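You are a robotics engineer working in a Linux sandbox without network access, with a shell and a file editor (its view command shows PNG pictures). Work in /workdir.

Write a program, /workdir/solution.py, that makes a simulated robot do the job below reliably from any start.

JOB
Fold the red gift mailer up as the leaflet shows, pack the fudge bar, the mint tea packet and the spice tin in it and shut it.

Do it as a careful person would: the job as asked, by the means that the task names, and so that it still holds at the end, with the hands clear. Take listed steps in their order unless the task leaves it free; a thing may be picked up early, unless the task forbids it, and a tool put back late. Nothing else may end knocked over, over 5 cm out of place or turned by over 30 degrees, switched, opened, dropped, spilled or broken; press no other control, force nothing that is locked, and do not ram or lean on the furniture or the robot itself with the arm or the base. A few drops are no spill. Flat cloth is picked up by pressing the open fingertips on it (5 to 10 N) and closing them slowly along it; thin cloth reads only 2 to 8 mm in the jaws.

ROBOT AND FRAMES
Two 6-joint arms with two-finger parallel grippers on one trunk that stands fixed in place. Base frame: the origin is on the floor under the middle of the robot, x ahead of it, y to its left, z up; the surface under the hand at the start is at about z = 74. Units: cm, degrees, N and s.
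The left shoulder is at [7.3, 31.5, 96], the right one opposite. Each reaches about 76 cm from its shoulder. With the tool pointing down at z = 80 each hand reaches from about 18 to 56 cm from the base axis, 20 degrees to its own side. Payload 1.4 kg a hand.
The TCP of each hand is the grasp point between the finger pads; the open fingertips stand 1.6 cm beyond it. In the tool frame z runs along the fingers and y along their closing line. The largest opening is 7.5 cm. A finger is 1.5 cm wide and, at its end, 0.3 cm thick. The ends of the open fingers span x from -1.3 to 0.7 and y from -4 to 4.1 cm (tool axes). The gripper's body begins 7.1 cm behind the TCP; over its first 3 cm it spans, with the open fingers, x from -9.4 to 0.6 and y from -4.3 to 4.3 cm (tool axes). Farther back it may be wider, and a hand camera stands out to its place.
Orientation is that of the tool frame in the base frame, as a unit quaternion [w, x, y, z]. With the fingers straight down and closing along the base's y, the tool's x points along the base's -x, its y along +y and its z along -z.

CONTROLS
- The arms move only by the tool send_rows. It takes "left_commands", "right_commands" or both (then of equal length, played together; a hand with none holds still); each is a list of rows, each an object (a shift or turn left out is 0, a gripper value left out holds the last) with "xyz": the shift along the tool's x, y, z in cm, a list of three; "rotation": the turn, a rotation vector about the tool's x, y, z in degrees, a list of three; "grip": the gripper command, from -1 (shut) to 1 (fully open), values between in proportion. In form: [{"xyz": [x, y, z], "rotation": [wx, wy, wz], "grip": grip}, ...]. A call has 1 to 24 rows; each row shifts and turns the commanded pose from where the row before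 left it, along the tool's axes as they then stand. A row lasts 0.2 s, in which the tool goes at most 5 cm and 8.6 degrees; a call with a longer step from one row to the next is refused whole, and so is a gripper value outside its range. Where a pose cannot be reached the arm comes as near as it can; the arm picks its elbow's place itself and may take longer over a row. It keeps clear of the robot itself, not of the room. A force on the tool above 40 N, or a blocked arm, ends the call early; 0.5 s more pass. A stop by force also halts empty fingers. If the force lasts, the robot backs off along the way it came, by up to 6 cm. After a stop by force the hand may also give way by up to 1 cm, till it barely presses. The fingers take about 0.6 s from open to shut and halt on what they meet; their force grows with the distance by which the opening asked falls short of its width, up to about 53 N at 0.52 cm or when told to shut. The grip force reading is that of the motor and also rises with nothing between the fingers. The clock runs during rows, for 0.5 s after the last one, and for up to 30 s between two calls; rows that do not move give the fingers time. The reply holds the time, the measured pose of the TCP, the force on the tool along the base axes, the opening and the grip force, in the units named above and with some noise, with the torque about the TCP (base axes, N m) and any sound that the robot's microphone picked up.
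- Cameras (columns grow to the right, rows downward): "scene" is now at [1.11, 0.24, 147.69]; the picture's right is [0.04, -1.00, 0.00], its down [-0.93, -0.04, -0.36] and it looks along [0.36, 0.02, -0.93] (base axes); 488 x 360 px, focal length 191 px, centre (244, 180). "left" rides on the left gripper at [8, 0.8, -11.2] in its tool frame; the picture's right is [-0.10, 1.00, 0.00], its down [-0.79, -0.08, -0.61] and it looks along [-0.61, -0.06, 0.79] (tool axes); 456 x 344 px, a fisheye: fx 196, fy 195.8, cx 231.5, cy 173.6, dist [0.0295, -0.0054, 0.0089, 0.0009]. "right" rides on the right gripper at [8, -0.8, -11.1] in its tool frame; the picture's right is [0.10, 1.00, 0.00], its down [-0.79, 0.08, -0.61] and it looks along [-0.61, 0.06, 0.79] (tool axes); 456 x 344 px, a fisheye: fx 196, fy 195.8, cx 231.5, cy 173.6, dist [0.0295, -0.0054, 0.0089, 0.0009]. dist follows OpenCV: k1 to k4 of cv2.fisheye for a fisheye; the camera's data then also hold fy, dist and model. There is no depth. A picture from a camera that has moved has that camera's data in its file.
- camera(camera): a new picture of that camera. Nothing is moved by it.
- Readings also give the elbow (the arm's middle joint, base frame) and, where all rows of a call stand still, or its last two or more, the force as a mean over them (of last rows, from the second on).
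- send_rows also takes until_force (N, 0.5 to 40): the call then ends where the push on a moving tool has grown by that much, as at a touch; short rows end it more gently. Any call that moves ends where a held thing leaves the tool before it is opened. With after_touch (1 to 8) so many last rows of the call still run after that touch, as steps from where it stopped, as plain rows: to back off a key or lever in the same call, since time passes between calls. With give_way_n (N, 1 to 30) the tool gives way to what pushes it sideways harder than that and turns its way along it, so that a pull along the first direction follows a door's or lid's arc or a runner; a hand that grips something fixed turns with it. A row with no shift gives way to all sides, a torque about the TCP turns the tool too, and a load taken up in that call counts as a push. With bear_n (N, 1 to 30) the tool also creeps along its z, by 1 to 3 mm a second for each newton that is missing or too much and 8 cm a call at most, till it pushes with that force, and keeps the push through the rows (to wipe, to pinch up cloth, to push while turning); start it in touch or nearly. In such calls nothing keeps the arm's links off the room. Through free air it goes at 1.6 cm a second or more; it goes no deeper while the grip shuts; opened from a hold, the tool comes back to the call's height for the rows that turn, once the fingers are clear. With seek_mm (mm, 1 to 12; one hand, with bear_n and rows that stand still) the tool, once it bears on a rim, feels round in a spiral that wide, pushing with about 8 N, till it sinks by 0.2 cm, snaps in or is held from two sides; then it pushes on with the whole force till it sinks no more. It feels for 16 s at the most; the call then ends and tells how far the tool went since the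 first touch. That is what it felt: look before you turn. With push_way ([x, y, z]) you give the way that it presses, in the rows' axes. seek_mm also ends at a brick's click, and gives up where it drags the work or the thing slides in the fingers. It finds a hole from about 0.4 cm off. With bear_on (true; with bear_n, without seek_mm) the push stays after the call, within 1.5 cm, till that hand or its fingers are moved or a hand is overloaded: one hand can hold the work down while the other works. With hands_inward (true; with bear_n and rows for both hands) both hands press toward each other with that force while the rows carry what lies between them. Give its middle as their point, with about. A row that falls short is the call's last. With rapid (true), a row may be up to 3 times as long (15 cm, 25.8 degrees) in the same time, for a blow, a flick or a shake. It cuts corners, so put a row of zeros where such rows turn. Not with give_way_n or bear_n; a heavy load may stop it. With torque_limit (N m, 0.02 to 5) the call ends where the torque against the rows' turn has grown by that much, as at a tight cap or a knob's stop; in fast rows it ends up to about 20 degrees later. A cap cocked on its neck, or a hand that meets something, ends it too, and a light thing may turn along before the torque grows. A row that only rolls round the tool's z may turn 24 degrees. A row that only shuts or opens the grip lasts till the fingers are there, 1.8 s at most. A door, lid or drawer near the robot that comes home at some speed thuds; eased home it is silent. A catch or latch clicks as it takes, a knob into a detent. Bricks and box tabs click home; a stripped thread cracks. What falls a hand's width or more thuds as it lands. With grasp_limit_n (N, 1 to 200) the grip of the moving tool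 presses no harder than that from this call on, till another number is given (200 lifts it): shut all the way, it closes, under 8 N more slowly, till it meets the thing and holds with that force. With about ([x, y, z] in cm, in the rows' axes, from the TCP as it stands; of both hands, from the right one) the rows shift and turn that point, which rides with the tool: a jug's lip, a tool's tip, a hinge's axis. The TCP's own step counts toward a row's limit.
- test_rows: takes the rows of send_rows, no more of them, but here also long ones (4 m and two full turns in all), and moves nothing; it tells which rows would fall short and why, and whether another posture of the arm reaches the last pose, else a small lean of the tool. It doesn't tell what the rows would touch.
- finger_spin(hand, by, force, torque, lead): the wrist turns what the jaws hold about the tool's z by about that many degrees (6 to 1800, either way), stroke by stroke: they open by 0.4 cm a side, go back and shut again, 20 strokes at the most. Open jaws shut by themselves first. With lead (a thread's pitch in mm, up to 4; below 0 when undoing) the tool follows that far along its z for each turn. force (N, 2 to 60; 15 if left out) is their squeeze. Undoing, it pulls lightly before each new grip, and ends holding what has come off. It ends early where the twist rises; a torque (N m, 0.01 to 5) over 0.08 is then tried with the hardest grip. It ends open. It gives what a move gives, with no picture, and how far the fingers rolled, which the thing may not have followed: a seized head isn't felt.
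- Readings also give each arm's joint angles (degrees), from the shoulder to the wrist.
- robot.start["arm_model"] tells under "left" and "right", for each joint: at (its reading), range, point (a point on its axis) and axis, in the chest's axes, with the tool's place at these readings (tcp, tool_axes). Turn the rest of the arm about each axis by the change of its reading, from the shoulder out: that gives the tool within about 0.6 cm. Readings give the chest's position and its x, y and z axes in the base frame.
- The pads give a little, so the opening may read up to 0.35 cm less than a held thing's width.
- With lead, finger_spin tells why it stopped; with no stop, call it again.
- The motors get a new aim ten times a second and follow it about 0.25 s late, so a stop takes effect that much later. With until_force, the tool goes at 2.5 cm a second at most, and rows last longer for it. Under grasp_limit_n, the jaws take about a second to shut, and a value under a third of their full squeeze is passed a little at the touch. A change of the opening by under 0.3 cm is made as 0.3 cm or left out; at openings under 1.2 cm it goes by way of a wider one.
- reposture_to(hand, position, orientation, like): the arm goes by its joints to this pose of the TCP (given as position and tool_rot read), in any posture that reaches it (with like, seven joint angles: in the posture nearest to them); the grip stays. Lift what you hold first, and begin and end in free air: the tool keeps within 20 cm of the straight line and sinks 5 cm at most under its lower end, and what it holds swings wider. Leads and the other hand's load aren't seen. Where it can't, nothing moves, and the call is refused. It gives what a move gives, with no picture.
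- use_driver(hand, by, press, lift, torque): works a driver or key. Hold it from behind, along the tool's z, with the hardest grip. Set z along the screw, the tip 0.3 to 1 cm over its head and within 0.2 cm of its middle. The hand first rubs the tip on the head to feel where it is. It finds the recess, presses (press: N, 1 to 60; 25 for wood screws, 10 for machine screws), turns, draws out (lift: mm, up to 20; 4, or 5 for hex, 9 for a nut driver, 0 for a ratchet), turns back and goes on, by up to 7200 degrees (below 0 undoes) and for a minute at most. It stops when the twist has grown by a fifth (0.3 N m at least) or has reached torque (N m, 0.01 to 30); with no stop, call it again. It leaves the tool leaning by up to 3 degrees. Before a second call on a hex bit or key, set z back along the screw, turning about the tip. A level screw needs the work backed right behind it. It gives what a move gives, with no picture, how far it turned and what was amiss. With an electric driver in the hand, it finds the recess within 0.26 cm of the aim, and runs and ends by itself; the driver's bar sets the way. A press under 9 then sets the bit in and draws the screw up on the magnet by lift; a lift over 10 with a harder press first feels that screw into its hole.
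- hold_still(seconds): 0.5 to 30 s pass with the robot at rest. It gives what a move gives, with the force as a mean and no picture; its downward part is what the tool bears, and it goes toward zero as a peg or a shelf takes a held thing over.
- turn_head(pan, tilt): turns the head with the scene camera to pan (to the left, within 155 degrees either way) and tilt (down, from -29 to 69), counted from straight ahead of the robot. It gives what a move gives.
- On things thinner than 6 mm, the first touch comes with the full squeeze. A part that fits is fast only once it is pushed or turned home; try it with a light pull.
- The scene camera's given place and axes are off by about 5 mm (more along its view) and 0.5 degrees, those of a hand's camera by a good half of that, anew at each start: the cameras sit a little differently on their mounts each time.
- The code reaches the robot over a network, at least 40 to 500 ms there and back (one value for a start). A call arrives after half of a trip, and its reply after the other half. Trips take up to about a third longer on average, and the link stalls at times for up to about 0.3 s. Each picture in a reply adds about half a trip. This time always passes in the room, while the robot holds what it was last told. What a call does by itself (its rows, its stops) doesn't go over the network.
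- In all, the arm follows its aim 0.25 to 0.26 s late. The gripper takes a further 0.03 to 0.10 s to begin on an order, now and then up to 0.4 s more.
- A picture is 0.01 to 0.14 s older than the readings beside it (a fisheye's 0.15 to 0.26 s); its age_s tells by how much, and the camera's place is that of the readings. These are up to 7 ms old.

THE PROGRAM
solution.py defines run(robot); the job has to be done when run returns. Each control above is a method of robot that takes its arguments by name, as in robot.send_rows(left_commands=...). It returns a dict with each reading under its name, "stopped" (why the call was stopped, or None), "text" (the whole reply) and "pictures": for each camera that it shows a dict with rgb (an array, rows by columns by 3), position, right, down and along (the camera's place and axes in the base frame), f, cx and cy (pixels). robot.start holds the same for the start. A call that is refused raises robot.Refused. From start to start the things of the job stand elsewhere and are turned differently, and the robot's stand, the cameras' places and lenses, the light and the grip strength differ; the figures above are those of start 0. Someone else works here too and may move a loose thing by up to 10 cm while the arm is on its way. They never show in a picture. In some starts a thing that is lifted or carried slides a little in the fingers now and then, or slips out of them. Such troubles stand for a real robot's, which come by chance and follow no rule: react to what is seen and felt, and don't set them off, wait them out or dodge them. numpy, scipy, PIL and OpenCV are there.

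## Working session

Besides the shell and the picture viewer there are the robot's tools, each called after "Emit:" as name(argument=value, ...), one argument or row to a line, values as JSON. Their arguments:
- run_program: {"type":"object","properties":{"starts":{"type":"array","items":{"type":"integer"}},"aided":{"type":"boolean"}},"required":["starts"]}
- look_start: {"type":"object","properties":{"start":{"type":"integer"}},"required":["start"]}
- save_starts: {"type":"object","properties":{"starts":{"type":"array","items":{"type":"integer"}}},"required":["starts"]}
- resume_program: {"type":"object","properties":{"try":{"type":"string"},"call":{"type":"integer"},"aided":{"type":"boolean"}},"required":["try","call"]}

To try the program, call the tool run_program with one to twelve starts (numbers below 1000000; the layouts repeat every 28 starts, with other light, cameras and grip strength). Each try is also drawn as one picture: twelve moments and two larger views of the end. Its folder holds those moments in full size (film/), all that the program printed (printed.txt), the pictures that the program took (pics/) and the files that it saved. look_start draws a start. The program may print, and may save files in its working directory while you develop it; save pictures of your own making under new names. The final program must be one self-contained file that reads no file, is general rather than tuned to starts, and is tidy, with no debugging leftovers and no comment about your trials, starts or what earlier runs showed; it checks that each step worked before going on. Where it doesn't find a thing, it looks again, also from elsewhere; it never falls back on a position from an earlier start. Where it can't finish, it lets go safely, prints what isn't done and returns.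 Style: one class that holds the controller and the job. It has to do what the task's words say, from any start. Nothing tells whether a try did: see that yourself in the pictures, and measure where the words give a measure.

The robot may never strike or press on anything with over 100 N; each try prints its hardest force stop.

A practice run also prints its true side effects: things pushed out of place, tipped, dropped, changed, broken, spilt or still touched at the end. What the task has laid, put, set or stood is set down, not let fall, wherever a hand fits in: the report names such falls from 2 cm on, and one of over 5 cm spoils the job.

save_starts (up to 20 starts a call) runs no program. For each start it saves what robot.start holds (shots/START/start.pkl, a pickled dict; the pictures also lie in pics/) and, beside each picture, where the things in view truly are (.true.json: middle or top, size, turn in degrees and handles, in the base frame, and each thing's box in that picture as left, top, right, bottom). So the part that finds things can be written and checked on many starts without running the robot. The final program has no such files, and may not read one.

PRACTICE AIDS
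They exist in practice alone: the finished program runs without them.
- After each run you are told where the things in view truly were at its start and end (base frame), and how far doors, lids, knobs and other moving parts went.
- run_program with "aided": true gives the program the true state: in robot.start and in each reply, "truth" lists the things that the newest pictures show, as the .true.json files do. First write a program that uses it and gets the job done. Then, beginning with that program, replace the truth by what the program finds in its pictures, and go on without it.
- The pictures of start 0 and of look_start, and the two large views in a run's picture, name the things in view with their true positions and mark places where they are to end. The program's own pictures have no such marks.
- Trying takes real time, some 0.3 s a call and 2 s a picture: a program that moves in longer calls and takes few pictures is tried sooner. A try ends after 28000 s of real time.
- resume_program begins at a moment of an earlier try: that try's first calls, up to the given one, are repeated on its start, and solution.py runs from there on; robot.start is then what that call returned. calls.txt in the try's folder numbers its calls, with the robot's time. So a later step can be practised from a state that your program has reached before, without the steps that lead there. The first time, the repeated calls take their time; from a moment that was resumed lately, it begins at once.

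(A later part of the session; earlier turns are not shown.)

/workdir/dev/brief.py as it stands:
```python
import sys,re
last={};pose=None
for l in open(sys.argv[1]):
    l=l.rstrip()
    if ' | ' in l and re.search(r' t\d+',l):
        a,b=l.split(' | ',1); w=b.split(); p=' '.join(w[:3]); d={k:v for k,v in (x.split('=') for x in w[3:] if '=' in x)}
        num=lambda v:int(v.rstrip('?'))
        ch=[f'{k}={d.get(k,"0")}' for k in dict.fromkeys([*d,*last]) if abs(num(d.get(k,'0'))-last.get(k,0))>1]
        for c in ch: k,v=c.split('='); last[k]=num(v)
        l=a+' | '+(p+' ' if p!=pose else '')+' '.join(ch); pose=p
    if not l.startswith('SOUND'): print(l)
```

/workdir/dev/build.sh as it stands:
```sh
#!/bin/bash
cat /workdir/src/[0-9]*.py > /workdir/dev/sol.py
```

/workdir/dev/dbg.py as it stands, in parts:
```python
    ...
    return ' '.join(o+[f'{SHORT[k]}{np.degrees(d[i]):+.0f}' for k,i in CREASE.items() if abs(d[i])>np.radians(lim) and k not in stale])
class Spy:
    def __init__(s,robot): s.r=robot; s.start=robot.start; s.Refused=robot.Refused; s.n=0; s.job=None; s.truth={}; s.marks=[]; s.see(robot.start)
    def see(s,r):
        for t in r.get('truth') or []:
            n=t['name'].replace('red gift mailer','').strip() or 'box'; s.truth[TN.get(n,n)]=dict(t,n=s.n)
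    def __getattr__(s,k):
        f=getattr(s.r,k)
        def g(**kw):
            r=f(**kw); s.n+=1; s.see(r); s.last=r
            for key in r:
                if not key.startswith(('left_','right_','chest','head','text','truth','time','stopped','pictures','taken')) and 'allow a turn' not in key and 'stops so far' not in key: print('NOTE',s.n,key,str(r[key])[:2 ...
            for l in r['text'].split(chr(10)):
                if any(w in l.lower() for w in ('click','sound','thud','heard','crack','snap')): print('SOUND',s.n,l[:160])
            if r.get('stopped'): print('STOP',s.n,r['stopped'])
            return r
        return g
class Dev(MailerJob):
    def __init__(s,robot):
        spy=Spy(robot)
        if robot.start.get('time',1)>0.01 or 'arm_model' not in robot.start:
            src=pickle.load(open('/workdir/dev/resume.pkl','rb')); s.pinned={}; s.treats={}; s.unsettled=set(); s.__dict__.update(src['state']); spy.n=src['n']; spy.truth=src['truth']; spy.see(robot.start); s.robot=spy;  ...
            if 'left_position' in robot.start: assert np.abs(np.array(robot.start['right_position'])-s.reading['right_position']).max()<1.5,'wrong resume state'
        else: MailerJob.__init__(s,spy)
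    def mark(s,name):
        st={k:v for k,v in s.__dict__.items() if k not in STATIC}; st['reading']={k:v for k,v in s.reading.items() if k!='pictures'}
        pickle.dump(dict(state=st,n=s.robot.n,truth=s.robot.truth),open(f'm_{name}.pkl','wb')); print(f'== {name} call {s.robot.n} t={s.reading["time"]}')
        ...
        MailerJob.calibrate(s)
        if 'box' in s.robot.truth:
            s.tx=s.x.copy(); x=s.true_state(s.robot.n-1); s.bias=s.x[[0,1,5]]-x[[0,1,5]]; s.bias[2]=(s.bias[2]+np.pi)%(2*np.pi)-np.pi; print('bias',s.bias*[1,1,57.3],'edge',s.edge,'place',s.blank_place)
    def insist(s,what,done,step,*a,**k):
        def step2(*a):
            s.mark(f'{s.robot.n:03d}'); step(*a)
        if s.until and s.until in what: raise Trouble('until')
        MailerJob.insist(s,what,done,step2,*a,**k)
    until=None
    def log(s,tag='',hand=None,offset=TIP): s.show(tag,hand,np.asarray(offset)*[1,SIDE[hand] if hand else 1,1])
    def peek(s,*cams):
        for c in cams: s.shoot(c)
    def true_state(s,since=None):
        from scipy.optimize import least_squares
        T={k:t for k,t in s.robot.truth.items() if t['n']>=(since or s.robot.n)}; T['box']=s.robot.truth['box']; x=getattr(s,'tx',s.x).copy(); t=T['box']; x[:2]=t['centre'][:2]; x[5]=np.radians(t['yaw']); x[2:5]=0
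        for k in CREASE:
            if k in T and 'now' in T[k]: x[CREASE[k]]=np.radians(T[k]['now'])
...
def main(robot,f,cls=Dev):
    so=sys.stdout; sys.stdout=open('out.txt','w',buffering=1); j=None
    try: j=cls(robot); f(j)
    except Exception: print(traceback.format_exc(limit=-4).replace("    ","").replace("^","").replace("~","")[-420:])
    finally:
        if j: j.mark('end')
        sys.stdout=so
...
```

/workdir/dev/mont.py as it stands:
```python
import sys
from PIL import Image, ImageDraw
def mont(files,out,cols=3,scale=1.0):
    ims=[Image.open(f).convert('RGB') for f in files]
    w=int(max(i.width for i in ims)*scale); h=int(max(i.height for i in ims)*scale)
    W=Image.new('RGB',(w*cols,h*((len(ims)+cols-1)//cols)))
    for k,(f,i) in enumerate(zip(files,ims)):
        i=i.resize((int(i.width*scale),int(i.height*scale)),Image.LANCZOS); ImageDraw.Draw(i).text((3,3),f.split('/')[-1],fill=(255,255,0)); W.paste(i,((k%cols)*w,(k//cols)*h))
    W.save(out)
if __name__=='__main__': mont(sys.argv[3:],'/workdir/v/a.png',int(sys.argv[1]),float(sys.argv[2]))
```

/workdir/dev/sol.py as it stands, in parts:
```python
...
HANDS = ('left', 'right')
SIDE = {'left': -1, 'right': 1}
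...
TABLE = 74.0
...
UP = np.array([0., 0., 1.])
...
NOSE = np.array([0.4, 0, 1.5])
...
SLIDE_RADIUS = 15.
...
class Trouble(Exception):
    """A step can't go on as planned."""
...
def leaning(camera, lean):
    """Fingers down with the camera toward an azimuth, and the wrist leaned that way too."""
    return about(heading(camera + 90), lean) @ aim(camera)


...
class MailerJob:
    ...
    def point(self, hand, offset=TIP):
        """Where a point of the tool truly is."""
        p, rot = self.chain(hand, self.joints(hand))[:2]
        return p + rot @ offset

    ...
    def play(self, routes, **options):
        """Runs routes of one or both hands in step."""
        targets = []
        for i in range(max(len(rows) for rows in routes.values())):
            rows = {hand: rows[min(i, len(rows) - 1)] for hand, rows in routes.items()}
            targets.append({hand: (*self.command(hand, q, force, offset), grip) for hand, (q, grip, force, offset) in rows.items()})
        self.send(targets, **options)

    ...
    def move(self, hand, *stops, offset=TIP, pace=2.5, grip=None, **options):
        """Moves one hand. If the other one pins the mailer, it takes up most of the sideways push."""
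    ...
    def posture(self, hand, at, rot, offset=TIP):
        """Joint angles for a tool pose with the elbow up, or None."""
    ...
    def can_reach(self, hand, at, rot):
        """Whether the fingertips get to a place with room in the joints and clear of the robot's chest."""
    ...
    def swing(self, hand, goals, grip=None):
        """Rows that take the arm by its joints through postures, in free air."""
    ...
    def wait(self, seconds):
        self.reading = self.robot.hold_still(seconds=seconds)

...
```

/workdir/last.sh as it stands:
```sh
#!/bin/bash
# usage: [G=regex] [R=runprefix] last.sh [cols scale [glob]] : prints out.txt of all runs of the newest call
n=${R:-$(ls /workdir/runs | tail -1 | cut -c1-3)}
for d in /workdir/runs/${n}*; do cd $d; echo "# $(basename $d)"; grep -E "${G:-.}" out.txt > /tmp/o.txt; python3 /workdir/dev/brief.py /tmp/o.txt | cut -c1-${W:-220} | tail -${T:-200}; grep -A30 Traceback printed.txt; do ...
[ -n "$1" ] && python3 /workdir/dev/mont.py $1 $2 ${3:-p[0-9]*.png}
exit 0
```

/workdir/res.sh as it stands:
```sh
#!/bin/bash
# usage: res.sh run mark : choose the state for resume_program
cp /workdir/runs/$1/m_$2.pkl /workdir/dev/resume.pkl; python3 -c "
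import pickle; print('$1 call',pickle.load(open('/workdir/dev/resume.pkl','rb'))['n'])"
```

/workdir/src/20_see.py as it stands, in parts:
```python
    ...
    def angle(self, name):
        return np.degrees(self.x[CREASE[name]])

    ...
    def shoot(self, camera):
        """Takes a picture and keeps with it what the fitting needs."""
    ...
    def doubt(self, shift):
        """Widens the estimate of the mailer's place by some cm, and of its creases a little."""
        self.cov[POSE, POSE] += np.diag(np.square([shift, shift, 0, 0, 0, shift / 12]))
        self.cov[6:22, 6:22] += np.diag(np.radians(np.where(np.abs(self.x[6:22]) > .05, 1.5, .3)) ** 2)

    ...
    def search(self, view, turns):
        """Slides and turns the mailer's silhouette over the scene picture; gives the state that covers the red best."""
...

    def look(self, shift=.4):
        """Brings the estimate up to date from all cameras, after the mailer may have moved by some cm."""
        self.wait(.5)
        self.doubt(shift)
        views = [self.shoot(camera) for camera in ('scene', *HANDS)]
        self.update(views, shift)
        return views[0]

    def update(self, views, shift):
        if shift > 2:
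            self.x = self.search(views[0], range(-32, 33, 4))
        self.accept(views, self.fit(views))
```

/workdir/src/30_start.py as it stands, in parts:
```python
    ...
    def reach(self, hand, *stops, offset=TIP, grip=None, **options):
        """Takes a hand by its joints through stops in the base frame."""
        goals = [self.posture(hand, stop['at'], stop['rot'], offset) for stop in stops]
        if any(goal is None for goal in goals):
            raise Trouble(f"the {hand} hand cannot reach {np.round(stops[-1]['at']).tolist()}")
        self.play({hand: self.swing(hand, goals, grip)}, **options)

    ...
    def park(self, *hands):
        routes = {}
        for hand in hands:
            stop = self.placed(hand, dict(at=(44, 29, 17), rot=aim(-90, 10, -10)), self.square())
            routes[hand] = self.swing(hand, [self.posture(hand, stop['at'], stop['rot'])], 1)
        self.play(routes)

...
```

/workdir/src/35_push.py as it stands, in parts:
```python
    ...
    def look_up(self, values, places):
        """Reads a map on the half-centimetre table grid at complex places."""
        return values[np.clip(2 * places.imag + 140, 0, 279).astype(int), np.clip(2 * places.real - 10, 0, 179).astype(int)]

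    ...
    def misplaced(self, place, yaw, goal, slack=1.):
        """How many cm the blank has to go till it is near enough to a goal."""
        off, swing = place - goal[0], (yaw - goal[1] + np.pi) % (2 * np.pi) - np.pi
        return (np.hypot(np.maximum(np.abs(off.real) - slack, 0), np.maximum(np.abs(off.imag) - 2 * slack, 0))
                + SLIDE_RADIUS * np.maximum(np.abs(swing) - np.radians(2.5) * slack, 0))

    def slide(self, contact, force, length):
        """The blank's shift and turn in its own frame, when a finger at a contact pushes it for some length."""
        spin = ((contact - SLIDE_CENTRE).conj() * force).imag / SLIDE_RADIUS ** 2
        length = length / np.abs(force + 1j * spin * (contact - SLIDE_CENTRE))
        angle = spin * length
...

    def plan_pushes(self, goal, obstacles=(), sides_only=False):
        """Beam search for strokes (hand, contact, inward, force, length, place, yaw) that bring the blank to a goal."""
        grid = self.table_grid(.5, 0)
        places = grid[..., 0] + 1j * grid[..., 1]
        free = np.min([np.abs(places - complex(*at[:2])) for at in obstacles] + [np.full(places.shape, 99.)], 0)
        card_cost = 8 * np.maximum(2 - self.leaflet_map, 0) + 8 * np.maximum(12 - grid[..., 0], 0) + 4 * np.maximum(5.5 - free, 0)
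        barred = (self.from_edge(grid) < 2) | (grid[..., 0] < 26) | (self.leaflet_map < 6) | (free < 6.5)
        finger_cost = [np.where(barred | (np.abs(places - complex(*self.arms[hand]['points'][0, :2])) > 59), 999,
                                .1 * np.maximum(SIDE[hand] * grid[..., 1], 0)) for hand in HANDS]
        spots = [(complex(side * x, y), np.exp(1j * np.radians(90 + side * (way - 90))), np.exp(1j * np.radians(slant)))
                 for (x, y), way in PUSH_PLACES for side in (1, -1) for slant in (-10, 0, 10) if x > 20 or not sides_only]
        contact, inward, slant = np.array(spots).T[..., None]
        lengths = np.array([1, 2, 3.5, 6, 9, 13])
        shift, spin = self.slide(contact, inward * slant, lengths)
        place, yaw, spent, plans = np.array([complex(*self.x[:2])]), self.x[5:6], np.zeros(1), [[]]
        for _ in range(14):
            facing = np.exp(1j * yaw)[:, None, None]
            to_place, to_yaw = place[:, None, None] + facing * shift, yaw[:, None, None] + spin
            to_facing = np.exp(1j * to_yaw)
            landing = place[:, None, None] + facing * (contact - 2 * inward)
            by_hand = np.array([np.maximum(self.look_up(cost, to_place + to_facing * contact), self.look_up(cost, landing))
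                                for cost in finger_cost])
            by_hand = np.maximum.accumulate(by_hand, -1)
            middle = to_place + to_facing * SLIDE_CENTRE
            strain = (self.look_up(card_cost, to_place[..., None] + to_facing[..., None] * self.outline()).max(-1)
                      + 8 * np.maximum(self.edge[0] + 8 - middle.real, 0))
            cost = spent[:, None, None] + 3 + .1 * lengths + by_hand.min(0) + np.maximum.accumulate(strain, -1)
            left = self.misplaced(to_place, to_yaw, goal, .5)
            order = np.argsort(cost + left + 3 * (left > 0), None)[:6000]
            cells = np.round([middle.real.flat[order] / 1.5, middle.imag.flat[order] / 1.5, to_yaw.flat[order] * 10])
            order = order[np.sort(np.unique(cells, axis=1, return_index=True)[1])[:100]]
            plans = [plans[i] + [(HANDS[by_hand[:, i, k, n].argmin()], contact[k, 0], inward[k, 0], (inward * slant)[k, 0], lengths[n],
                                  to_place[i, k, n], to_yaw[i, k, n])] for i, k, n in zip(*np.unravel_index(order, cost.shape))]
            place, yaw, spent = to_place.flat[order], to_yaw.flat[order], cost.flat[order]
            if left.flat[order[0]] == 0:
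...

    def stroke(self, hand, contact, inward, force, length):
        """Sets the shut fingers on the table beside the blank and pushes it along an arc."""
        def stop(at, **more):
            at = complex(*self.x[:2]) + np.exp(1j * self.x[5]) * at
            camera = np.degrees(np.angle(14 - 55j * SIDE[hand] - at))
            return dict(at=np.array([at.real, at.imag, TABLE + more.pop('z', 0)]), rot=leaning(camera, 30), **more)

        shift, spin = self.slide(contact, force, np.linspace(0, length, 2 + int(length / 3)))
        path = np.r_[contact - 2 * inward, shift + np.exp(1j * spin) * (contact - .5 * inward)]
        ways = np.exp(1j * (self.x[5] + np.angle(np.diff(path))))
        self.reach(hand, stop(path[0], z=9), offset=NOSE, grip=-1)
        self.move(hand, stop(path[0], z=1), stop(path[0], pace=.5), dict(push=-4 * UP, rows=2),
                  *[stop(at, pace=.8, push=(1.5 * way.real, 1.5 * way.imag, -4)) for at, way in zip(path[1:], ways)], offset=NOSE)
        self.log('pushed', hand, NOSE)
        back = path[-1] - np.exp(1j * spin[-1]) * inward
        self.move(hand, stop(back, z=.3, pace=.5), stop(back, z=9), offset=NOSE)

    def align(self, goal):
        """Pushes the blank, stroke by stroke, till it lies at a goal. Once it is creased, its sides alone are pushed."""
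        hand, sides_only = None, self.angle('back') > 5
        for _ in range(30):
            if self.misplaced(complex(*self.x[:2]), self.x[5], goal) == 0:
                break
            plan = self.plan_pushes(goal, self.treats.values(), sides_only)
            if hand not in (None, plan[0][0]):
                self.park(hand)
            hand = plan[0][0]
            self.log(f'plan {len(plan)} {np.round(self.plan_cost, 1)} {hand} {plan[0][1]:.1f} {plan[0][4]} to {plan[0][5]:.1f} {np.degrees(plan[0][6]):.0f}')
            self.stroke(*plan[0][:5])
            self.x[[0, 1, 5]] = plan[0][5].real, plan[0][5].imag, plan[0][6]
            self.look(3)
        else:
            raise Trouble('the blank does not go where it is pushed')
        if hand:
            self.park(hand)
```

Emit:
run_program(
  starts=[0],
  aided=true,
)

```text
start 0: the program ran to its end; ended at 2934 s after 2098 calls; force stops 3, the hardest at 40 N; side effects: none; picture: runs/075_start0/film.png
truly, at the start (base frame, cm): red gift mailer middle [32.0, 9.2, 74.1], turned -108.0 degrees; fudge bar middle [42.1, 36.6, 74.9], turned 139.0 degrees; red gift mailer inside top [32.4, 9.0, 74.3], turned -108.0 degrees; mint tea packet middle [54.6, 30.0, 74.9], turned -149.0 degrees; spice tin middle [58.2, -20.1, 74.9], turned -178.0 degrees; red gift mailer right outer wall middle [28.0, -3.2, 74.1], turned to -0.0 degrees (shut 90.0, open 0.0); red gift mailer right wall top middle [26.8, -7.0, 74.1], turned to 0.0 degrees (shut 90.0, open 0.0); red gift mailer right inner wall middle [25.6, -10.7, 74.1], turned to 0.0 degrees (shut 90.0, open 0.0); red gift mailer right front ear middle [19.7, 1.0, 74.1], turned to -0.0 degrees (shut 90.0, open 0.0); red gift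 mailer right back ear middle [37.2, -4.6, 74.1], turned to 0.0 degrees (shut 90.0, open 0.0); red gift mailer front wall middle [23.2, 12.0, 74.1], turned to -0.0 degrees (shut 90.0, open 0.0); red gift mailer back wall middle [40.9, 6.3, 74.1], turned to -0.0 degrees (shut 90.0, open 0.0); red gift mailer right lid wing middle [46.2, -6.9, 74.1], turned to 0.0 degrees (shut 90.0, open 0.0); red gift mailer lid middle [49.6, 3.5, 74.1], turned to -0.0 degrees (shut 90.0, open 0.0); red gift mailer left front ear middle [26.8, 22.9, 74.1], turned to -0.0 degrees (shut 90.0, open 0.0); red gift mailer left outer wall middle [36.0, 21.5, 74.1], turned to -0.0 degrees (shut 90.0, open 0.0)
truly, at the end (base frame, cm): red gift mailer middle [36.3, 4.7, 74.2], turned -90.0 degrees; fudge bar middle [47.2, 47.2, 74.9], turned -158.0 degrees; red gift mailer inside top [36.7, 4.7, 74.3], turned -90.0 degrees; mint tea packet middle [35.1, 48.2, 74.9], turned -146.0 degrees; spice tin middle [55.6, -34.4, 74.9], turned 160.0 degrees; red gift mailer left inner wall middle [36.5, 25.6, 74.2], turned to 0.0 degrees (shut 90.0, open 0.0); red gift mailer left wall top middle [36.4, 21.7, 74.2], turned to 0.0 degrees (shut 90.0, open 0.0); red gift mailer left outer wall middle [36.4, 17.7, 74.2], turned to -0.0 degrees (shut 90.0, open 0.0); red gift mailer left front ear middle [27.2, 16.3, 74.2], turned to 0.0 degrees (shut 90.0, open 0.0); red gift mailer right inner wall middle [36.1, -16.2, 74.2], turned to 0.0 degrees (shut 90.0, open 0.0); red gift mailer right wall top middle [36.1, -12.3, 74.2], turned to -0.0 degrees (shut 90.0, open 0.0); red gift mailer left back ear middle [45.5, 16.1, 74.2], turned to -0.0 degrees (shut 90.0, open 0.0); red gift mailer right outer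 wall middle [36.2, -8.3, 74.2], turned to 0.0 degrees (shut 90.0, open 0.0); red gift mailer right front ear middle [27.0, -6.7, 74.2], turned to 0.0 degrees (shut 90.0, open 0.0); red gift mailer left lid wing middle [54.8, 15.5, 74.2], turned to 0.0 degrees (shut 90.0, open 0.0); red gift mailer front wall middle [27.0, 4.8, 74.1], turned to 0.0 degrees (shut 90.0, open 0.0)
truly, parts that move: red gift mailer right outer wall turns from 90 (shut) to 0 (open) degrees: -0 at the start, -0 to -0 on the way, 0 at the end; red gift mailer right wall top turns from 90 (shut) to 0 (open) degrees: 0 at the start, 0 to 0 on the way, -0 at the end; red gift mailer right inner wall turns from 90 (shut) to 0 (open) degrees: 0 at the start, 0 to 0 on the way, 0 at the end; red gift mailer right front ear turns from 90 (shut) to 0 (open) degrees: -0 at the start, -0 to -0 on the way, 0 at the end; red gift mailer right back ear turns from 90 (shut) to 0 (open) degrees: 0 at the start, 0 to 0 on the way, 0 at the end; red gift mailer front wall turns from 90 (shut) to 0 (open) degrees: -0 at the start, -0 to -0 on the way, 0 at the end; red gift mailer back wall turns from 90 (shut) to 0 (open) degrees: -0 at the start, -0 to -0 on the way, 0 at the end; red gift mailer right lid wing turns from 90 (shut) to 0 (open) degrees: 0 at the start, 0 to 0 on the way, 0 at the end
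```

```bash
cd /workdir; W=200 ./last.sh | grep -v '^=='
```

```text
# 075_start0
1643 L place_blank<raise_front [] | 
1643 plan 2 [6.7 0. ] left -14.1+8.6j 3.5 to 36.3+1.8j -95 | 
1645 pushed d -11.3,10.0,-0.0 at -15.3,7.9,0.1 F -11,-12,18 | 
1650 L align<place_blank [] | 
1650 plan 2 [6.7 0. ] left -14.1+8.6j 3.5 to 36.3+1.8j -95 | 
1652 pushed d -11.3,10.0,-0.0 at -15.9,8.1,0.1 F -12,-12,19 | 
1657 L align<place_blank [] | 
1657 plan 2 [6.7 0. ] left -14.1+8.6j 3.5 to 36.3+1.8j -95 | 
1659 pushed d -11.3,10.0,-0.0 at -15.9,8.1,0.1 F -13,-11,18 | 
1664 L align<place_blank [] | 
1664 plan 2 [6.7 0. ] left -14.1+8.6j 3.5 to 36.3+1.8j -95 | 
1666 pushed d -11.3,10.0,-0.0 at -15.9,8.0,0.1 F -12,-11,18 | 
1671 L align<place_blank [] | 
1671 plan 2 [6.7 0. ] left -14.1+8.6j 3.5 to 36.3+1.8j -95 | 
1673 pushed d -11.3,10.0,-0.0 at -15.9,8.2,0.1 F -12,-11,17 | 
1678 L align<place_blank [] | 
1678 plan 2 [6.7 0. ] left -14.1+8.6j 3.5 to 36.3+1.8j -95 | 
1680 pushed d -11.3,10.0,-0.0 at -15.8,8.0,0.1 F -12,-12,18 | 
1685 L align<place_blank [] | 
1685 plan 2 [6.7 0. ] left -14.1+8.6j 3.5 to 36.3+1.8j -95 | 
1687 pushed d -11.3,10.0,-0.0 at -15.8,8.0,0.1 F -12,-11,19 | 
1692 L align<place_blank [] | 
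1692 plan 2 [6.7 0. ] left -14.1+8.6j 3.5 to 36.3+1.8j -95 | 
1694 pushed d -11.3,10.0,-0.0 at -16.0,8.1,0.1 F -13,-12,19 | 
1699 L align<place_blank [] | 
1699 plan 2 [6.7 0. ] left -14.1+8.6j 3.5 to 36.3+1.8j -95 | 
1701 pushed d -11.3,10.0,-0.0 at -15.9,8.1,0.1 F -12,-12,18 | 
1706 L align<place_blank [] | 
1706 plan 2 [6.7 0. ] left -14.1+8.6j 3.5 to 36.3+1.8j -95 | 
1708 pushed d -11.3,10.0,-0.0 at -15.8,8.1,0.1 F -13,-12,19 | 
1713 L align<place_blank [] | 
1713 plan 2 [6.7 0. ] left -14.1+8.6j 3.5 to 36.3+1.8j -95 | 
1715 pushed d -11.3,10.0,-0.0 at -15.8,8.1,0.1 F -13,-12,17 | 
1720 L align<place_blank [] | 
1720 plan 2 [6.7 0. ] left -14.1+8.6j 3.5 to 36.3+1.8j -95 | 
1722 pushed d -11.3,10.0,-0.0 at -15.9,8.0,0.1 F -12,-12,19 | 
1727 L align<place_blank [] | 
1727 plan 2 [6.7 0. ] left -14.1+8.6j 3.5 to 36.3+1.8j -95 | 
1729 pushed d -11.3,10.0,-0.0 at -15.8,8.0,0.1 F -13,-11,18 | 
1734 L align<place_blank [] | 
1734 plan 2 [6.7 0. ] left -14.1+8.6j 3.5 to 36.3+1.8j -95 | 
1736 pushed d -11.3,10.0,-0.0 at -15.8,8.1,0.1 F -12,-11,17 | 
1741 L align<place_blank [] | 
1741 plan 2 [6.7 0. ] left -14.1+8.6j 3.5 to 36.3+1.8j -95 | 
1743 pushed d -11.3,10.0,-0.0 at -15.9,8.1,0.1 F -12,-11,18 | 
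1748 L align<place_blank [] | 
1748 plan 2 [6.7 0. ] left -14.1+8.6j 3.5 to 36.3+1.8j -95 | 
1750 pushed d -11.3,10.0,-0.0 at -15.9,8.1,0.1 F -12,-12,18 | 
1755 L align<place_blank [] | 
1755 plan 2 [6.7 0. ] left -14.1+8.6j 3.5 to 36.3+1.8j -95 | 
1757 pushed d -11.3,10.0,-0.0 at -15.8,8.1,0.1 F -12,-12,19 | 
1762 L align<place_blank [] | 
1762 plan 2 [6.7 0. ] left -14.1+8.6j 3.5 to 36.3+1.8j -95 | 
1764 pushed d -11.3,10.0,-0.0 at -15.8,8.2,0.1 F -12,-11,19 | 
1769 L align<place_blank [] | 
1769 plan 2 [6.7 0. ] left -14.1+8.6j 3.5 to 36.3+1.8j -95 | 
1771 pushed d -11.3,10.0,-0.0 at -15.9,8.1,0.1 F -13,-12,18 | 
1776 L align<place_blank [] | 
1776 plan 2 [6.7 0. ] left -14.1+8.6j 3.5 to 36.3+1.8j -95 | 
1778 pushed d -11.3,10.0,-0.0 at -15.9,7.9,0.1 F -12,-11,19 | 
1783 L align<place_blank [] | 
1783 plan 2 [6.7 0. ] left -14.1+8.6j 3.5 to 36.3+1.8j -95 | 
1785 pushed d -11.3,10.0,-0.0 at -15.9,8.1,0.1 F -12,-12,19 | 
1790 L align<place_blank [] | 
1790 plan 2 [6.7 0. ] left -14.1+8.6j 3.5 to 36.3+1.8j -95 | 
1792 pushed d -11.3,10.0,-0.0 at -15.7,8.0,0.1 F -12,-11,19 | 
1797 L align<place_blank [] | 
1797 plan 2 [6.7 0. ] left -14.1+8.6j 3.5 to 36.3+1.8j -95 | 
1799 pushed d -11.3,10.0,-0.0 at -15.9,8.1,0.1 F -13,-11,19 | 
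1804 L align<place_blank [] | 
1804 plan 2 [6.7 0. ] left -14.1+8.6j 3.5 to 36.3+1.8j -95 | 
1806 pushed d -11.3,10.0,-0.0 at -15.9,8.1,0.1 F -13,-13,19 | 
1811 L align<place_blank [] | 
1811 plan 2 [6.7 0. ] left -14.1+8.6j 3.5 to 36.3+1.8j -95 | 
1813 pushed d -11.3,10.0,-0.0 at -15.9,8.2,0.1 F -12,-12,18 | 
1818 L align<place_blank [] | 
1818 plan 2 [6.7 0. ] left -14.1+8.6j 3.5 to 36.3+1.8j -95 | 
1820 pushed d -11.3,10.0,-0.0 at -15.8,8.1,0.1 F -13,-11,19 | 
1825 L align<place_blank [] | 
1825 plan 2 [6.7 0. ] left -14.1+8.6j 3.5 to 36.3+1.8j -95 | 
1827 pushed d -11.3,10.0,-0.0 at -15.9,8.1,0.1 F -13,-12,20 | 
1832 L align<place_blank [] | 
1832 plan 2 [6.7 0. ] left -14.1+8.6j 3.5 to 36.3+1.8j -95 | 
1834 pushed d -11.3,10.0,-0.0 at -15.8,8.1,0.1 F -11,-12,20 | 
1839 L align<place_blank [] | 
1839 plan 2 [6.7 0. ] left -14.1+8.6j 3.5 to 36.3+1.8j -95 | 
1841 pushed d -11.3,10.0,-0.0 at -15.8,8.0,0.1 F -12,-11,20 | 
1846 L align<place_blank [] | 
1846 plan 2 [6.7 0. ] left -14.1+8.6j 3.5 to 36.3+1.8j -95 | 
1848 pushed d -11.3,10.0,-0.0 at -15.8,8.1,0.1 F -12,-12,20 | 
1853 L align<place_blank [] | 
1853 TROUBLE the blank does not go where it is pushed | 
1862 L insist<insist [] | 
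1862 >> the front wall is not up | 
1879 L place_blank<raise_front [] | 
1879 plan 2 [6.7 0. ] left -14.1+8.6j 3.5 to 36.3+1.8j -95 | 
1881 pushed d -11.3,10.0,-0.0 at -15.4,8.0,0.1 F -12,-12,21 | 
1886 L align<place_blank [] | 
1886 plan 2 [6.7 0. ] left -14.1+8.6j 3.5 to 36.3+1.8j -95 | 
1888 pushed d -11.3,10.0,-0.0 at -15.8,8.2,0.1 F -13,-12,19 | 
1893 L align<place_blank [] | 
1893 plan 2 [6.7 0. ] left -14.1+8.6j 3.5 to 36.3+1.8j -95 | 
1895 pushed d -11.3,10.0,-0.0 at -15.8,8.0,0.1 F -11,-11,19 | 
1900 L align<place_blank [] | 
1900 plan 2 [6.7 0. ] left -14.1+8.6j 3.5 to 36.3+1.8j -95 | 
1902 pushed d -11.3,10.0,-0.0 at -15.8,8.2,0.1 F -12,-12,20 | 
1907 L align<place_blank [] | 
1907 plan 2 [6.7 0. ] left -14.1+8.6j 3.5 to 36.3+1.8j -95 | 
1909 pushed d -11.3,10.0,-0.0 at -15.7,8.2,0.1 F -12,-12,20 | 
1914 L align<place_blank [] | 
1914 plan 2 [6.7 0. ] left -14.1+8.6j 3.5 to 36.3+1.8j -95 | 
1916 pushed d -11.3,10.0,-0.0 at -15.9,8.2,0.1 F -13,-11,20 | 
1921 L align<place_blank [] | 
1921 plan 2 [6.7 0. ] left -14.1+8.6j 3.5 to 36.3+1.8j -95 | 
1923 pushed d -11.3,10.0,-0.0 at -15.8,8.0,0.1 F -13,-12,19 | 
1928 L align<place_blank [] | 
1928 plan 2 [6.7 0. ] left -14.1+8.6j 3.5 to 36.3+1.8j -95 | 
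1930 pushed d -11.3,10.0,-0.0 at -15.8,8.2,0.1 F -12,-12,19 | 
1935 L align<place_blank [] | 
1935 plan 2 [6.7 0. ] left -14.1+8.6j 3.5 to 36.3+1.8j -95 | 
1937 pushed d -11.3,10.0,-0.0 at -15.8,8.2,0.1 F -12,-13,20 | 
1942 L align<place_blank [] | 
1942 plan 2 [6.7 0. ] left -14.1+8.6j 3.5 to 36.3+1.8j -95 | 
1944 pushed d -11.3,10.0,-0.0 at -15.8,8.0,0.1 F -12,-12,20 | 
1949 L align<place_blank [] | 
1949 plan 2 [6.7 0. ] left -14.1+8.6j 3.5 to 36.3+1.8j -95 | 
1951 pushed d -11.3,10.0,-0.0 at -15.9,8.1,0.1 F -14,-12,20 | 
1956 L align<place_blank [] | 
1956 plan 2 [6.7 0. ] left -14.1+8.6j 3.5 to 36.3+1.8j -95 | 
1958 pushed d -11.3,10.0,-0.0 at -15.8,8.1,0.1 F -13,-12,21 | 
1963 L align<place_blank [] | 
1963 plan 2 [6.7 0. ] left -14.1+8.6j 3.5 to 36.3+1.8j -95 | 
1965 pushed d -11.3,10.0,-0.0 at -15.8,8.2,0.1 F -12,-12,21 | 
1970 L align<place_blank [] | 
1970 plan 2 [6.7 0. ] left -14.1+8.6j 3.5 to 36.3+1.8j -95 | 
1972 pushed d -11.3,10.0,-0.0 at -15.8,8.0,0.1 F -12,-12,21 | 
1977 L align<place_blank [] | 
1977 plan 2 [6.7 0. ] left -14.1+8.6j 3.5 to 36.3+1.8j -95 | 
1979 pushed d -11.3,10.0,-0.0 at -15.8,8.1,0.1 F -12,-12,22 | 
1984 L align<place_blank [] | 
1984 plan 2 [6.7 0. ] left -14.1+8.6j 3.5 to 36.3+1.8j -95 | 
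1986 pushed d -11.3,10.0,-0.0 at -15.7,8.2,0.1 F -12,-13,21 | 
1991 L align<place_blank [] | 
1991 plan 2 [6.7 0. ] left -14.1+8.6j 3.5 to 36.3+1.8j -95 | 
1993 pushed d -11.3,10.0,-0.0 at -15.7,8.2,0.1 F -12,-12,21 | 
1998 L align<place_blank [] | 
1998 plan 2 [6.7 0. ] left -14.1+8.6j 3.5 to 36.3+1.8j -95 | 
2000 pushed d -11.3,10.0,-0.0 at -15.6,8.1,0.1 F -12,-12,22 | 
2005 L align<place_blank [] | 
2005 plan 2 [6.7 0. ] left -14.1+8.6j 3.5 to 36.3+1.8j -95 | 
2007 pushed d -11.3,10.0,-0.0 at -15.6,8.1,0.1 F -13,-13,22 | 
2012 L align<place_blank [] | 
2012 plan 2 [6.7 0. ] left -14.1+8.6j 3.5 to 36.3+1.8j -95 | 
2014 pushed d -11.3,10.0,-0.0 at -15.8,8.1,0.1 F -13,-13,22 | 
2019 L align<place_blank [] | 
2019 plan 2 [6.7 0. ] left -14.1+8.6j 3.5 to 36.3+1.8j -95 | 
2021 pushed d -11.3,10.0,-0.0 at -15.7,8.1,0.1 F -12,-12,21 | 
2026 L align<place_blank [] | 
2026 plan 2 [6.7 0. ] left -14.1+8.6j 3.5 to 36.3+1.8j -95 | 
2028 pushed d -11.3,10.0,-0.0 at -15.7,8.2,0.1 F -13,-13,21 | 
2033 L align<place_blank [] | 
2033 plan 2 [6.7 0. ] left -14.1+8.6j 3.5 to 36.3+1.8j -95 | 
2035 pushed d -11.3,10.0,-0.0 at -15.7,8.2,0.1 F -12,-12,21 | 
2040 L align<place_blank [] | 
2040 plan 2 [6.7 0. ] left -14.1+8.6j 3.5 to 36.3+1.8j -95 | 
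2042 pushed d -11.3,10.0,-0.0 at -15.8,8.2,0.1 F -13,-12,21 | 
2047 L align<place_blank [] | 
2047 plan 2 [6.7 0. ] left -14.1+8.6j 3.5 to 36.3+1.8j -95 | 
2049 pushed d -11.3,10.0,-0.0 at -15.7,8.2,0.1 F -13,-13,22 | 
2054 L align<place_blank [] | 
2054 plan 2 [6.7 0. ] left -14.1+8.6j 3.5 to 36.3+1.8j -95 | 
2056 pushed d -11.3,10.0,-0.0 at -15.6,8.1,0.1 F -13,-12,21 | 
2061 L align<place_blank [] | 
2061 plan 2 [6.7 0. ] left -14.1+8.6j 3.5 to 36.3+1.8j -95 | 
2063 pushed d -11.3,10.0,-0.0 at -15.7,8.1,0.1 F -11,-12,22 | 
2068 L align<place_blank [] | 
2068 plan 2 [6.7 0. ] left -14.1+8.6j 3.5 to 36.3+1.8j -95 | 
2070 pushed d -11.3,10.0,-0.0 at -15.7,8.1,0.1 F -13,-13,22 | 
2075 L align<place_blank [] | 
2075 plan 2 [6.7 0. ] left -14.1+8.6j 3.5 to 36.3+1.8j -95 | 
2077 pushed d -11.3,10.0,-0.0 at -15.7,8.2,0.1 F -12,-12,20 | 
2082 L align<place_blank [] | 
2082 plan 2 [6.7 0. ] left -14.1+8.6j 3.5 to 36.3+1.8j -95 | 
2084 pushed d -11.3,10.0,-0.0 at -15.7,8.2,0.1 F -13,-12,21 | 
2089 L align<place_blank [] | 
2089 TROUBLE the blank does not go where it is pushed | 
2098 L insist<insist [] | 
ent call last):
  File "solution.py", line 4, in job
j.do_job()
  File "/workdir/dev/sol.py", line 1643, in do_job
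self.insist('the front wall is not up', lambda: self.angle('front') > 70, self.raise_front, tries=9)
  File "/workdir/dev/dbg.py", line 77, in insist
MailerJob.insist(s,what,done,step2,*a,**k)
  File "/workdir/dev/sol.py", line 1603, in insist
raise Trouble(what)
sol.Trouble: the front wall is not up
```

```bash
cd /workdir; W=130 T=3000 ./last.sh | grep -v '^==' | head -64
```

```text
# 075_start0
0 >> the blank is not found | 32.0,9.2,74.1 -108 t0 
36 calibrated 0.96 | 
bias [-0.37 -0.24 -0.98] edge [19.5  0. ] place (np.complex128(38+1j), np.float64(-1.5707963267948966))
36 >> the front wall is not up | 
49 fudge bar [ 42.5  36.4 140.4] seen [ 42.7  35.6 136.1] 0.75 (0, 28) | 
52 fudge bar [ 42.7  35.6 136.1] seen [ 43.   35.1 136.1] 0.61 (0, 28) | 
56 gripped 4.13 6.3 0.1 d -28.4,2.2,0.5 at -28.4,2.1,0.5 F -2,2,0 | 
58 set d -41.7,4.0,0.4 at -41.7,3.7,0.4 F 1,0,8 | 
69 mint tea packet [54.8 29.4 28.9] seen [55.  29.7 28.9] 0.78 (0, 28) | 
72 mint tea packet [55.  29.7 28.9] seen [55.2 29.6 26.8] 0.72 (0, 28) | 
76 gripped 4.86 3.4 0.1 d -27.2,15.6,0.4 at -27.2,15.3,0.4 F 0,3,-1 | 
78 set d -38.4,-8.6,0.4 at -38.4,-8.9,0.4 F 1,0,5 | 
89 spice tin [ 58.  -21.2   0. ] seen [ 57.1 -21.2   0. ] 0.79 (0, 28) | 
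92 spice tin [ 57.1 -21.2   0. ] seen [ 56.9 -21.3   0. ] 0.76 (0, 28) | 
96 gripped 5.27 6.3 -0.0 d 20.4,33.7,0.4 at 20.1,33.3,0.3 F -3,4,-0 | 
98 set d 34.2,35.4,0.4 at 34.5,35.2,0.2 F 1,-2,5 | 
107 L place_blank<raise_front [] | 
107 plan 4 [14.8  0. ] right 14.1+8.6j 9.0 to 34.6+15.1j -99 | 
109 pushed d 6.1,11.7,-0.0 at 16.0,8.2,0.0 F 20,-5,28 | 
114 L align<place_blank [] | 32.4,9.8,74.2 -106 t0 
114 plan 4 [14.8  0. ] right 14.3+19.5j 9.0 to 33.1+11.7j -91 | 
116 pushed d 6.6,23.2,-0.0 at 14.9,20.0,-0.1 F 18,-9,18 | 32.4,9.9,74.2 -106 t0 
121 L align<place_blank [] | 33.0,10.6,74.2 -101 t0 
121 plan 4 [14.3  0. ] right 24.2+2.7j 3.5 to 33.9+13.5j -101 | 
123 pushed d 21.3,3.6,-0.0 at 26.2,2.1,0.2 F 17,-5,34 | 
128 L align<place_blank [] | 
128 plan 4 [14.3  0. ] right 24.2+2.7j 3.5 to 33.9+13.5j -101 | 
130 pushed d 21.3,3.6,-0.0 at 26.2,2.2,0.2 F 17,-5,33 | 
135 L align<place_blank [] | 
135 plan 4 [14.3  0. ] right 24.2+2.7j 3.5 to 33.9+13.5j -101 | 
137 pushed d 21.3,3.6,-0.0 at 26.1,2.3,0.2 F 17,-6,31 | 
142 L align<place_blank [] | 
142 plan 4 [14.3  0. ] right 24.2+2.7j 3.5 to 33.9+13.5j -101 | 
144 pushed d 21.3,3.6,-0.0 at 26.3,2.1,0.2 F 18,-4,33 | 
149 L align<place_blank [] | 
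149 plan 4 [14.3  0. ] right 24.2+2.7j 3.5 to 33.9+13.5j -101 | 
151 pushed d 21.3,3.6,-0.0 at 26.2,2.3,0.2 F 18,-5,32 | 
156 L align<place_blank [] | 
156 plan 4 [14.3  0. ] right 24.2+2.7j 3.5 to 33.9+13.5j -101 | 
158 pushed d 21.3,3.6,-0.0 at 26.1,2.4,0.2 F 18,-5,30 | 
163 L align<place_blank [] | 
163 plan 4 [14.3  0. ] right 24.2+2.7j 3.5 to 33.9+13.5j -101 | 
165 pushed d 21.3,3.6,-0.0 at 26.0,2.4,0.2 F 17,-5,30 | 
170 L align<place_blank [] | 
170 plan 4 [14.3  0. ] right 24.2+2.7j 3.5 to 33.9+13.5j -101 | 
172 pushed d 21.3,3.6,-0.0 at 26.0,2.4,0.2 F 18,-4,30 | 
177 L align<place_blank [] | 
177 plan 4 [14.3  0. ] right 24.2+2.7j 3.5 to 33.9+13.5j -101 | 
179 pushed d 21.3,3.6,-0.0 at 25.9,2.5,0.2 F 18,-5,30 | 
184 L align<place_blank [] | 
184 plan 4 [14.3  0. ] right 24.2+2.7j 3.5 to 33.9+13.5j -101 | 
186 pushed d 21.3,3.6,-0.0 at 25.9,2.6,0.2 F 17,-6,30 | 
191 L align<place_blank [] | 
191 plan 4 [14.3  0. ] right 24.2+2.7j 3.5 to 33.9+13.5j -101 | 
193 pushed d 21.3,3.6,-0.0 at 25.9,2.6,0.2 F 17,-5,27 | 
198 L align<place_blank [] | 
198 plan 4 [14.3  0. ] right 24.2+2.7j 3.5 to 33.9+13.5j -101 | 
200 pushed d 21.3,3.6,-0.0 at 25.9,2.7,0.2 F 17,-5,30 | 
205 L align<place_blank [] | 
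205 plan 4 [14.3  0. ] right 24.2+2.7j 3.5 to 33.9+13.5j -101 | 
207 pushed d 21.3,3.6,-0.0 at 25.9,2.6,0.2 F 17,-4,28 | 
212 L align<place_blank [] | 
212 plan 4 [14.3  0. ] right 24.2+2.7j 3.5 to 33.9+13.5j -101 | 
```

```bash
cd /workdir; cat > dev/ed.py <<'E'
def sub(p,*pairs):
    p='/workdir/'+p; s=open(p).read()
    for a,b in zip(pairs[::2],pairs[1::2]):
        assert s.count(a)==1,(p,a,s.count(a)); s=s.replace(a,b)
    open(p,'w').write(s)
def method(p,name,new):
    """replace a method by text"""
    import re
    p='/workdir/'+p; s=open(p).read(); a=s.index(f'    def {name}('); m=re.search(r'\n\n+    (def |# ---)',s[a:]); b=a+m.start()+1 if m else len(s)
    open(p,'w').write(s[:a]+new.strip('\n')+'\n'+s[b:] if new else s[:a]+s[b:].lstrip('\n'))
E
python3 - <<'E'
import sys; sys.path.insert(0,'/workdir/dev')
from ed import *
sub('src/35_push.py','''def plan_pushes(self, goal, obstacles=(), sides_only=False):''','''def plan_pushes(self, goal, obstacles=(), sides_only=False, failed=()):''',
'''        finger_cost = [np.where(barred | (np.abs(places - complex(*self.arms[hand]['points'][0, :2])) > 59), 999,
                                .1 * np.maximum(SIDE[hand] * grid[..., 1], 0)) for hand in HANDS]
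''','''
        def finger_cost(hand, at, way):
            out = at - complex(*self.arms[hand]['points'][0, :2])
            too_far = np.abs(out) + 6 * np.clip(.5 + (way * out.conj()).real / np.abs(out), 0, 1.2) > 59
            return 999 * (too_far | self.look_up(barred, at)) + .1 * np.maximum(SIDE[hand] * at.imag, 0)

''',
'''            by_hand = np.array([np.maximum(self.look_up(cost, to_place + to_facing * contact), self.look_up(cost, landing))
                                for cost in finger_cost])
''','''            by_hand = np.array([np.maximum(finger_cost(hand, to_place + to_facing * contact, to_facing * inward),
                                           finger_cost(hand, landing, facing * inward)) for hand in HANDS])
''',
'''cost = spent[:, None, None] + 3 + .1 * lengths''','''cost = spent[:, None, None] + effort''',
'''        shift, spin = self.slide(contact, inward * slant, lengths)
        place,''','''        effort = 3 + .1 * lengths + sum(5 * (np.abs(contact - spot) < 3) for spot in failed) + np.zeros(contact.shape)
        shift, spin = self.slide(contact, inward * slant, lengths)
        place,''')
method('src/35_push.py','stroke','''
    def stroke(self, hand, contact, inward, force, length):
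        """Sets the shut fingers on the table beside the blank and pushes it along an arc. They trail, so as not to jam."""
        def stop(at, height=0., **more):
            return dict(at=np.array([at.real, at.imag, TABLE + height]), rot=rot, **more)

        shift, spin = self.slide(contact, force, np.linspace(0, length, 2 + int(length / 3)))
        path = np.r_[contact - 2 * inward, shift + np.exp(1j * spin) * (contact - .5 * inward)]
        path = complex(*self.x[:2]) + np.exp(1j * self.x[5]) * path
        ways, ahead = np.exp(1j * np.angle(np.diff(path))), np.angle(path[-1] - path[0])
        cameras = sorted(ahead + np.radians(np.arange(-90, 91, 15)), key=lambda a: -np.cos(a - np.angle(14 - 55j * SIDE[hand] - path[0])))
        for rot in [leaning(np.degrees(camera), lean) for lean in (32, 20) for camera in cameras]:
            if all(self.can_reach(hand, **stop(at, height)) for at in path[[0, -1]] for height in (0, 8)):
                break
        else:
            return
        self.reach(hand, stop(path[0], 8), offset=NOSE, grip=-1)
        self.move(hand, stop(path[0], 1), stop(path[0], pace=.5), dict(push=-4 * UP, rows=2),
                  *[stop(at, pace=.8, push=(2 * way.real, 2 * way.imag, -4)) for at, way in zip(path[1:], ways)], offset=NOSE)
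        self.log(f'pushed {np.degrees(np.arctan2(rot[1, 0], rot[0, 0]) - ahead) % 360:.0f}', hand, NOSE)
        lag = ((path[-1] - complex(*self.point(hand, NOSE)[:2])) / ways[-1]).real
        if lag > .3:
            self.move(hand, stop(path[-1] + min(lag, 2) * ways[-1], pace=.5, push=self.force[hand]), offset=NOSE)
            self.log('more', hand, NOSE)
        self.move(hand, stop(path[-1] - .7 * ways[-1], .3, pace=.7), stop(path[-1] - ways[-1], 8), offset=NOSE)
''')
method('src/35_push.py','align','''
    def align(self, goal):
        """Pushes the blank, stroke by stroke, till it lies at a goal. Once it is creased, its sides alone are pushed."""
        hand, failed = None, []
        for count in range(24):
            if self.misplaced(complex(*self.x[:2]), self.x[5], goal, 1 + .05 * count) == 0:
                return self.park(*HANDS)
            plan = self.plan_pushes(goal, self.treats.values(), self.angle('back') > 5, failed)
            *push, place, yaw = plan[0]
            if hand not in (None, push[0]):
                self.park(hand)
            hand, before = push[0], self.x[[0, 1, 5]]
            self.log(f'plan {len(plan)} {np.round(self.plan_cost, 1)} {hand} {push[1]:.1f} {push[4]} to {place:.1f} {np.degrees(yaw):.0f}')
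            self.stroke(*push)
            self.x[[0, 1, 5]] = place.real, place.imag, yaw
            self.look(3)
            if np.abs((self.x[[0, 1, 5]] - before) * [1, 1, SLIDE_RADIUS]).max() < .15 * push[4]:
                failed.append(push[1])
        raise Trouble('the blank does not go where it is pushed')
''')
method('src/20_see.py','look','''
    def look(self, shift=.4):
        """Brings the estimate up to date, after the mailer may have moved by some cm. Gives the head's view."""
        hands = [hand for hand in HANDS if shift < 3 and abs(self.point(hand)[1]) < 41]
        if hands:
            self.wait(.5)
        self.doubt(shift)
        views = [self.shoot(camera) for camera in ('scene', *hands)]
        self.update(views, shift)
        return views[0]
''')
sub('src/30_start.py','''            routes[hand] = self.swing(hand, [self.posture(hand, stop['at'], stop['rot'])], 1)
        self.play(routes)''','''            if np.linalg.norm(self.point(hand) - stop['at']) > 2:
                routes[hand] = self.swing(hand, [self.posture(hand, stop['at'], stop['rot'])], 1)
        if routes:
            self.play(routes)''')
sub('dev/dbg.py',"            s.mark(f'{s.robot.n:03d}'); step(*a)","""            s.mark(f'{s.robot.n:03d}'); s.tries=getattr(s,'tries',{}); k=what+str([s.angle(n)>v for n,v in (('front',10),('back',6),('back',22),('left inner',12),('right inner',12))]); s.tries[k]=s.tries.get(k,0)+1
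            if s.tries[k]>s.patience: raise Abort(what)
            step(*a)""","    until=None","    until=None; patience=2","class Spy:","class Abort(Exception): pass\nclass Spy:","raise Trouble('until')","raise Abort('until')",
"s.__dict__.update(src['state']);","s.__dict__.update(src['state']); s.tries={};",
"    except Exception: print(","    except Abort as e: print('ABORT',e)\n    except Exception: print(")
E
bash dev/build.sh; ./res.sh 075_start0 036
```

```text
075_start0 call 36
```

Emit:
resume_program(
  try="075_start0",
  call=36,
  aided=true,
)

```text
start 0: the program ran to its end; ended at 370 s after 172 calls; force stops 0; side effects: none; picture: runs/076_start0/film.png
truly, at the start (base frame, cm): red gift mailer middle [32.0, 9.2, 74.1], turned -108.0 degrees; fudge bar middle [42.1, 36.6, 74.9], turned 139.0 degrees; red gift mailer inside top [32.4, 9.0, 74.3], turned -108.0 degrees; mint tea packet middle [54.6, 30.0, 74.9], turned -149.0 degrees; spice tin middle [58.2, -20.1, 74.9], turned -178.0 degrees; red gift mailer right outer wall middle [28.0, -3.2, 74.1], turned to -0.0 degrees (shut 90.0, open 0.0); red gift mailer right wall top middle [26.8, -7.0, 74.1], turned to 0.0 degrees (shut 90.0, open 0.0); red gift mailer right inner wall middle [25.6, -10.7, 74.1], turned to 0.0 degrees (shut 90.0, open 0.0); red gift mailer right front ear middle [19.7, 1.0, 74.1], turned to -0.0 degrees (shut 90.0, open 0.0); red gift mailer right back ear middle [37.2, -4.6, 74.1], turned to 0.0 degrees (shut 90.0, open 0.0); red gift mailer front wall middle [23.2, 12.0, 74.1], turned to -0.0 degrees (shut 90.0, open 0.0); red gift mailer back wall middle [40.9, 6.3, 74.1], turned to -0.0 degrees (shut 90.0, open 0.0); red gift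 mailer right lid wing middle [46.2, -6.9, 74.1], turned to 0.0 degrees (shut 90.0, open 0.0); red gift mailer lid middle [49.6, 3.5, 74.1], turned to -0.0 degrees (shut 90.0, open 0.0); red gift mailer left front ear middle [26.8, 22.9, 74.1], turned to -0.0 degrees (shut 90.0, open 0.0); red gift mailer left outer wall middle [36.0, 21.5, 74.1], turned to -0.0 degrees (shut 90.0, open 0.0)
truly, at the end (base frame, cm): red gift mailer middle [36.8, 3.8, 75.5], turned -95.0 degrees; fudge bar middle [47.3, 47.0, 74.9], turned -158.0 degrees; red gift mailer inside top [37.2, 3.7, 75.6], turned -95.0 degrees; mint tea packet middle [34.6, 47.9, 74.9], turned -145.0 degrees; spice tin middle [55.8, -34.2, 74.9], turned 161.0 degrees; red gift mailer right front ear middle [27.2, -7.0, 78.4], turned to -0.0 degrees (shut 90.0, open 0.0); red gift mailer front wall middle [28.1, 4.5, 78.5], turned to 12.5 degrees (shut 90.0, open 0.0); red gift mailer back wall middle [45.9, 3.0, 74.2], turned to 14.2 degrees (shut 90.0, open 0.0); red gift mailer right outer wall middle [35.7, -9.2, 75.5], turned to 0.1 degrees (shut 90.0, open 0.0); red gift mailer left back ear middle [46.7, 14.5, 74.2], turned to -0.0 degrees (shut 90.0, open 0.0); red gift mailer left outer wall middle [37.9, 16.7, 75.5], turned to 0.0 degrees (shut 90.0, open 0.0); red gift mailer right wall top middle [35.4, -13.2, 75.5], turned to -0.0 degrees (shut 90.0, open 0.0); red gift mailer left wall top middle [38.2, 20.7, 75.5], turned to -0.0 degrees (shut 90.0, open 0.0); red gift mailer lid middle [55.0, 2.2, 74.2], turned to -0.8 degrees (shut 90.0, open 0.0); red gift mailer left front ear middle [29.2, 16.0, 78.4], turned to -0.0 degrees (shut 90.0, open 0.0); red gift mailer left lid wing middle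 [55.9, 13.1, 74.2], turned to -0.0 degrees (shut 90.0, open 0.0)
truly, parts that move: red gift mailer right outer wall turns from 90 (shut) to 0 (open) degrees: -0 at the start, -0 to 4.4 on the way, 0.1 at the end; red gift mailer right wall top turns from 90 (shut) to 0 (open) degrees: 0 at the start, 0 to 0 on the way, -0 at the end; red gift mailer right inner wall turns from 90 (shut) to 0 (open) degrees: 0 at the start, 0 to 0 on the way, -0 at the end; red gift mailer right front ear turns from 90 (shut) to 0 (open) degrees: -0 at the start, -0 to -0 on the way, -0 at the end; red gift mailer right back ear turns from 90 (shut) to 0 (open) degrees: 0 at the start, 0 to 0.4 on the way, 0.4 at the end; red gift mailer front wall turns from 90 (shut) to 0 (open) degrees: -0 at the start, -0 to 34.5 on the way, 12.5 at the end; red gift mailer back wall turns from 90 (shut) to 0 (open) degrees: -0 at the start, -0 to 37.8 on the way, 14.2 at the end; red gift mailer right lid wing turns from 90 (shut) to 0 (open) degrees: 0 at the start, 0 to 5 on the way, 1.2 at the end
```

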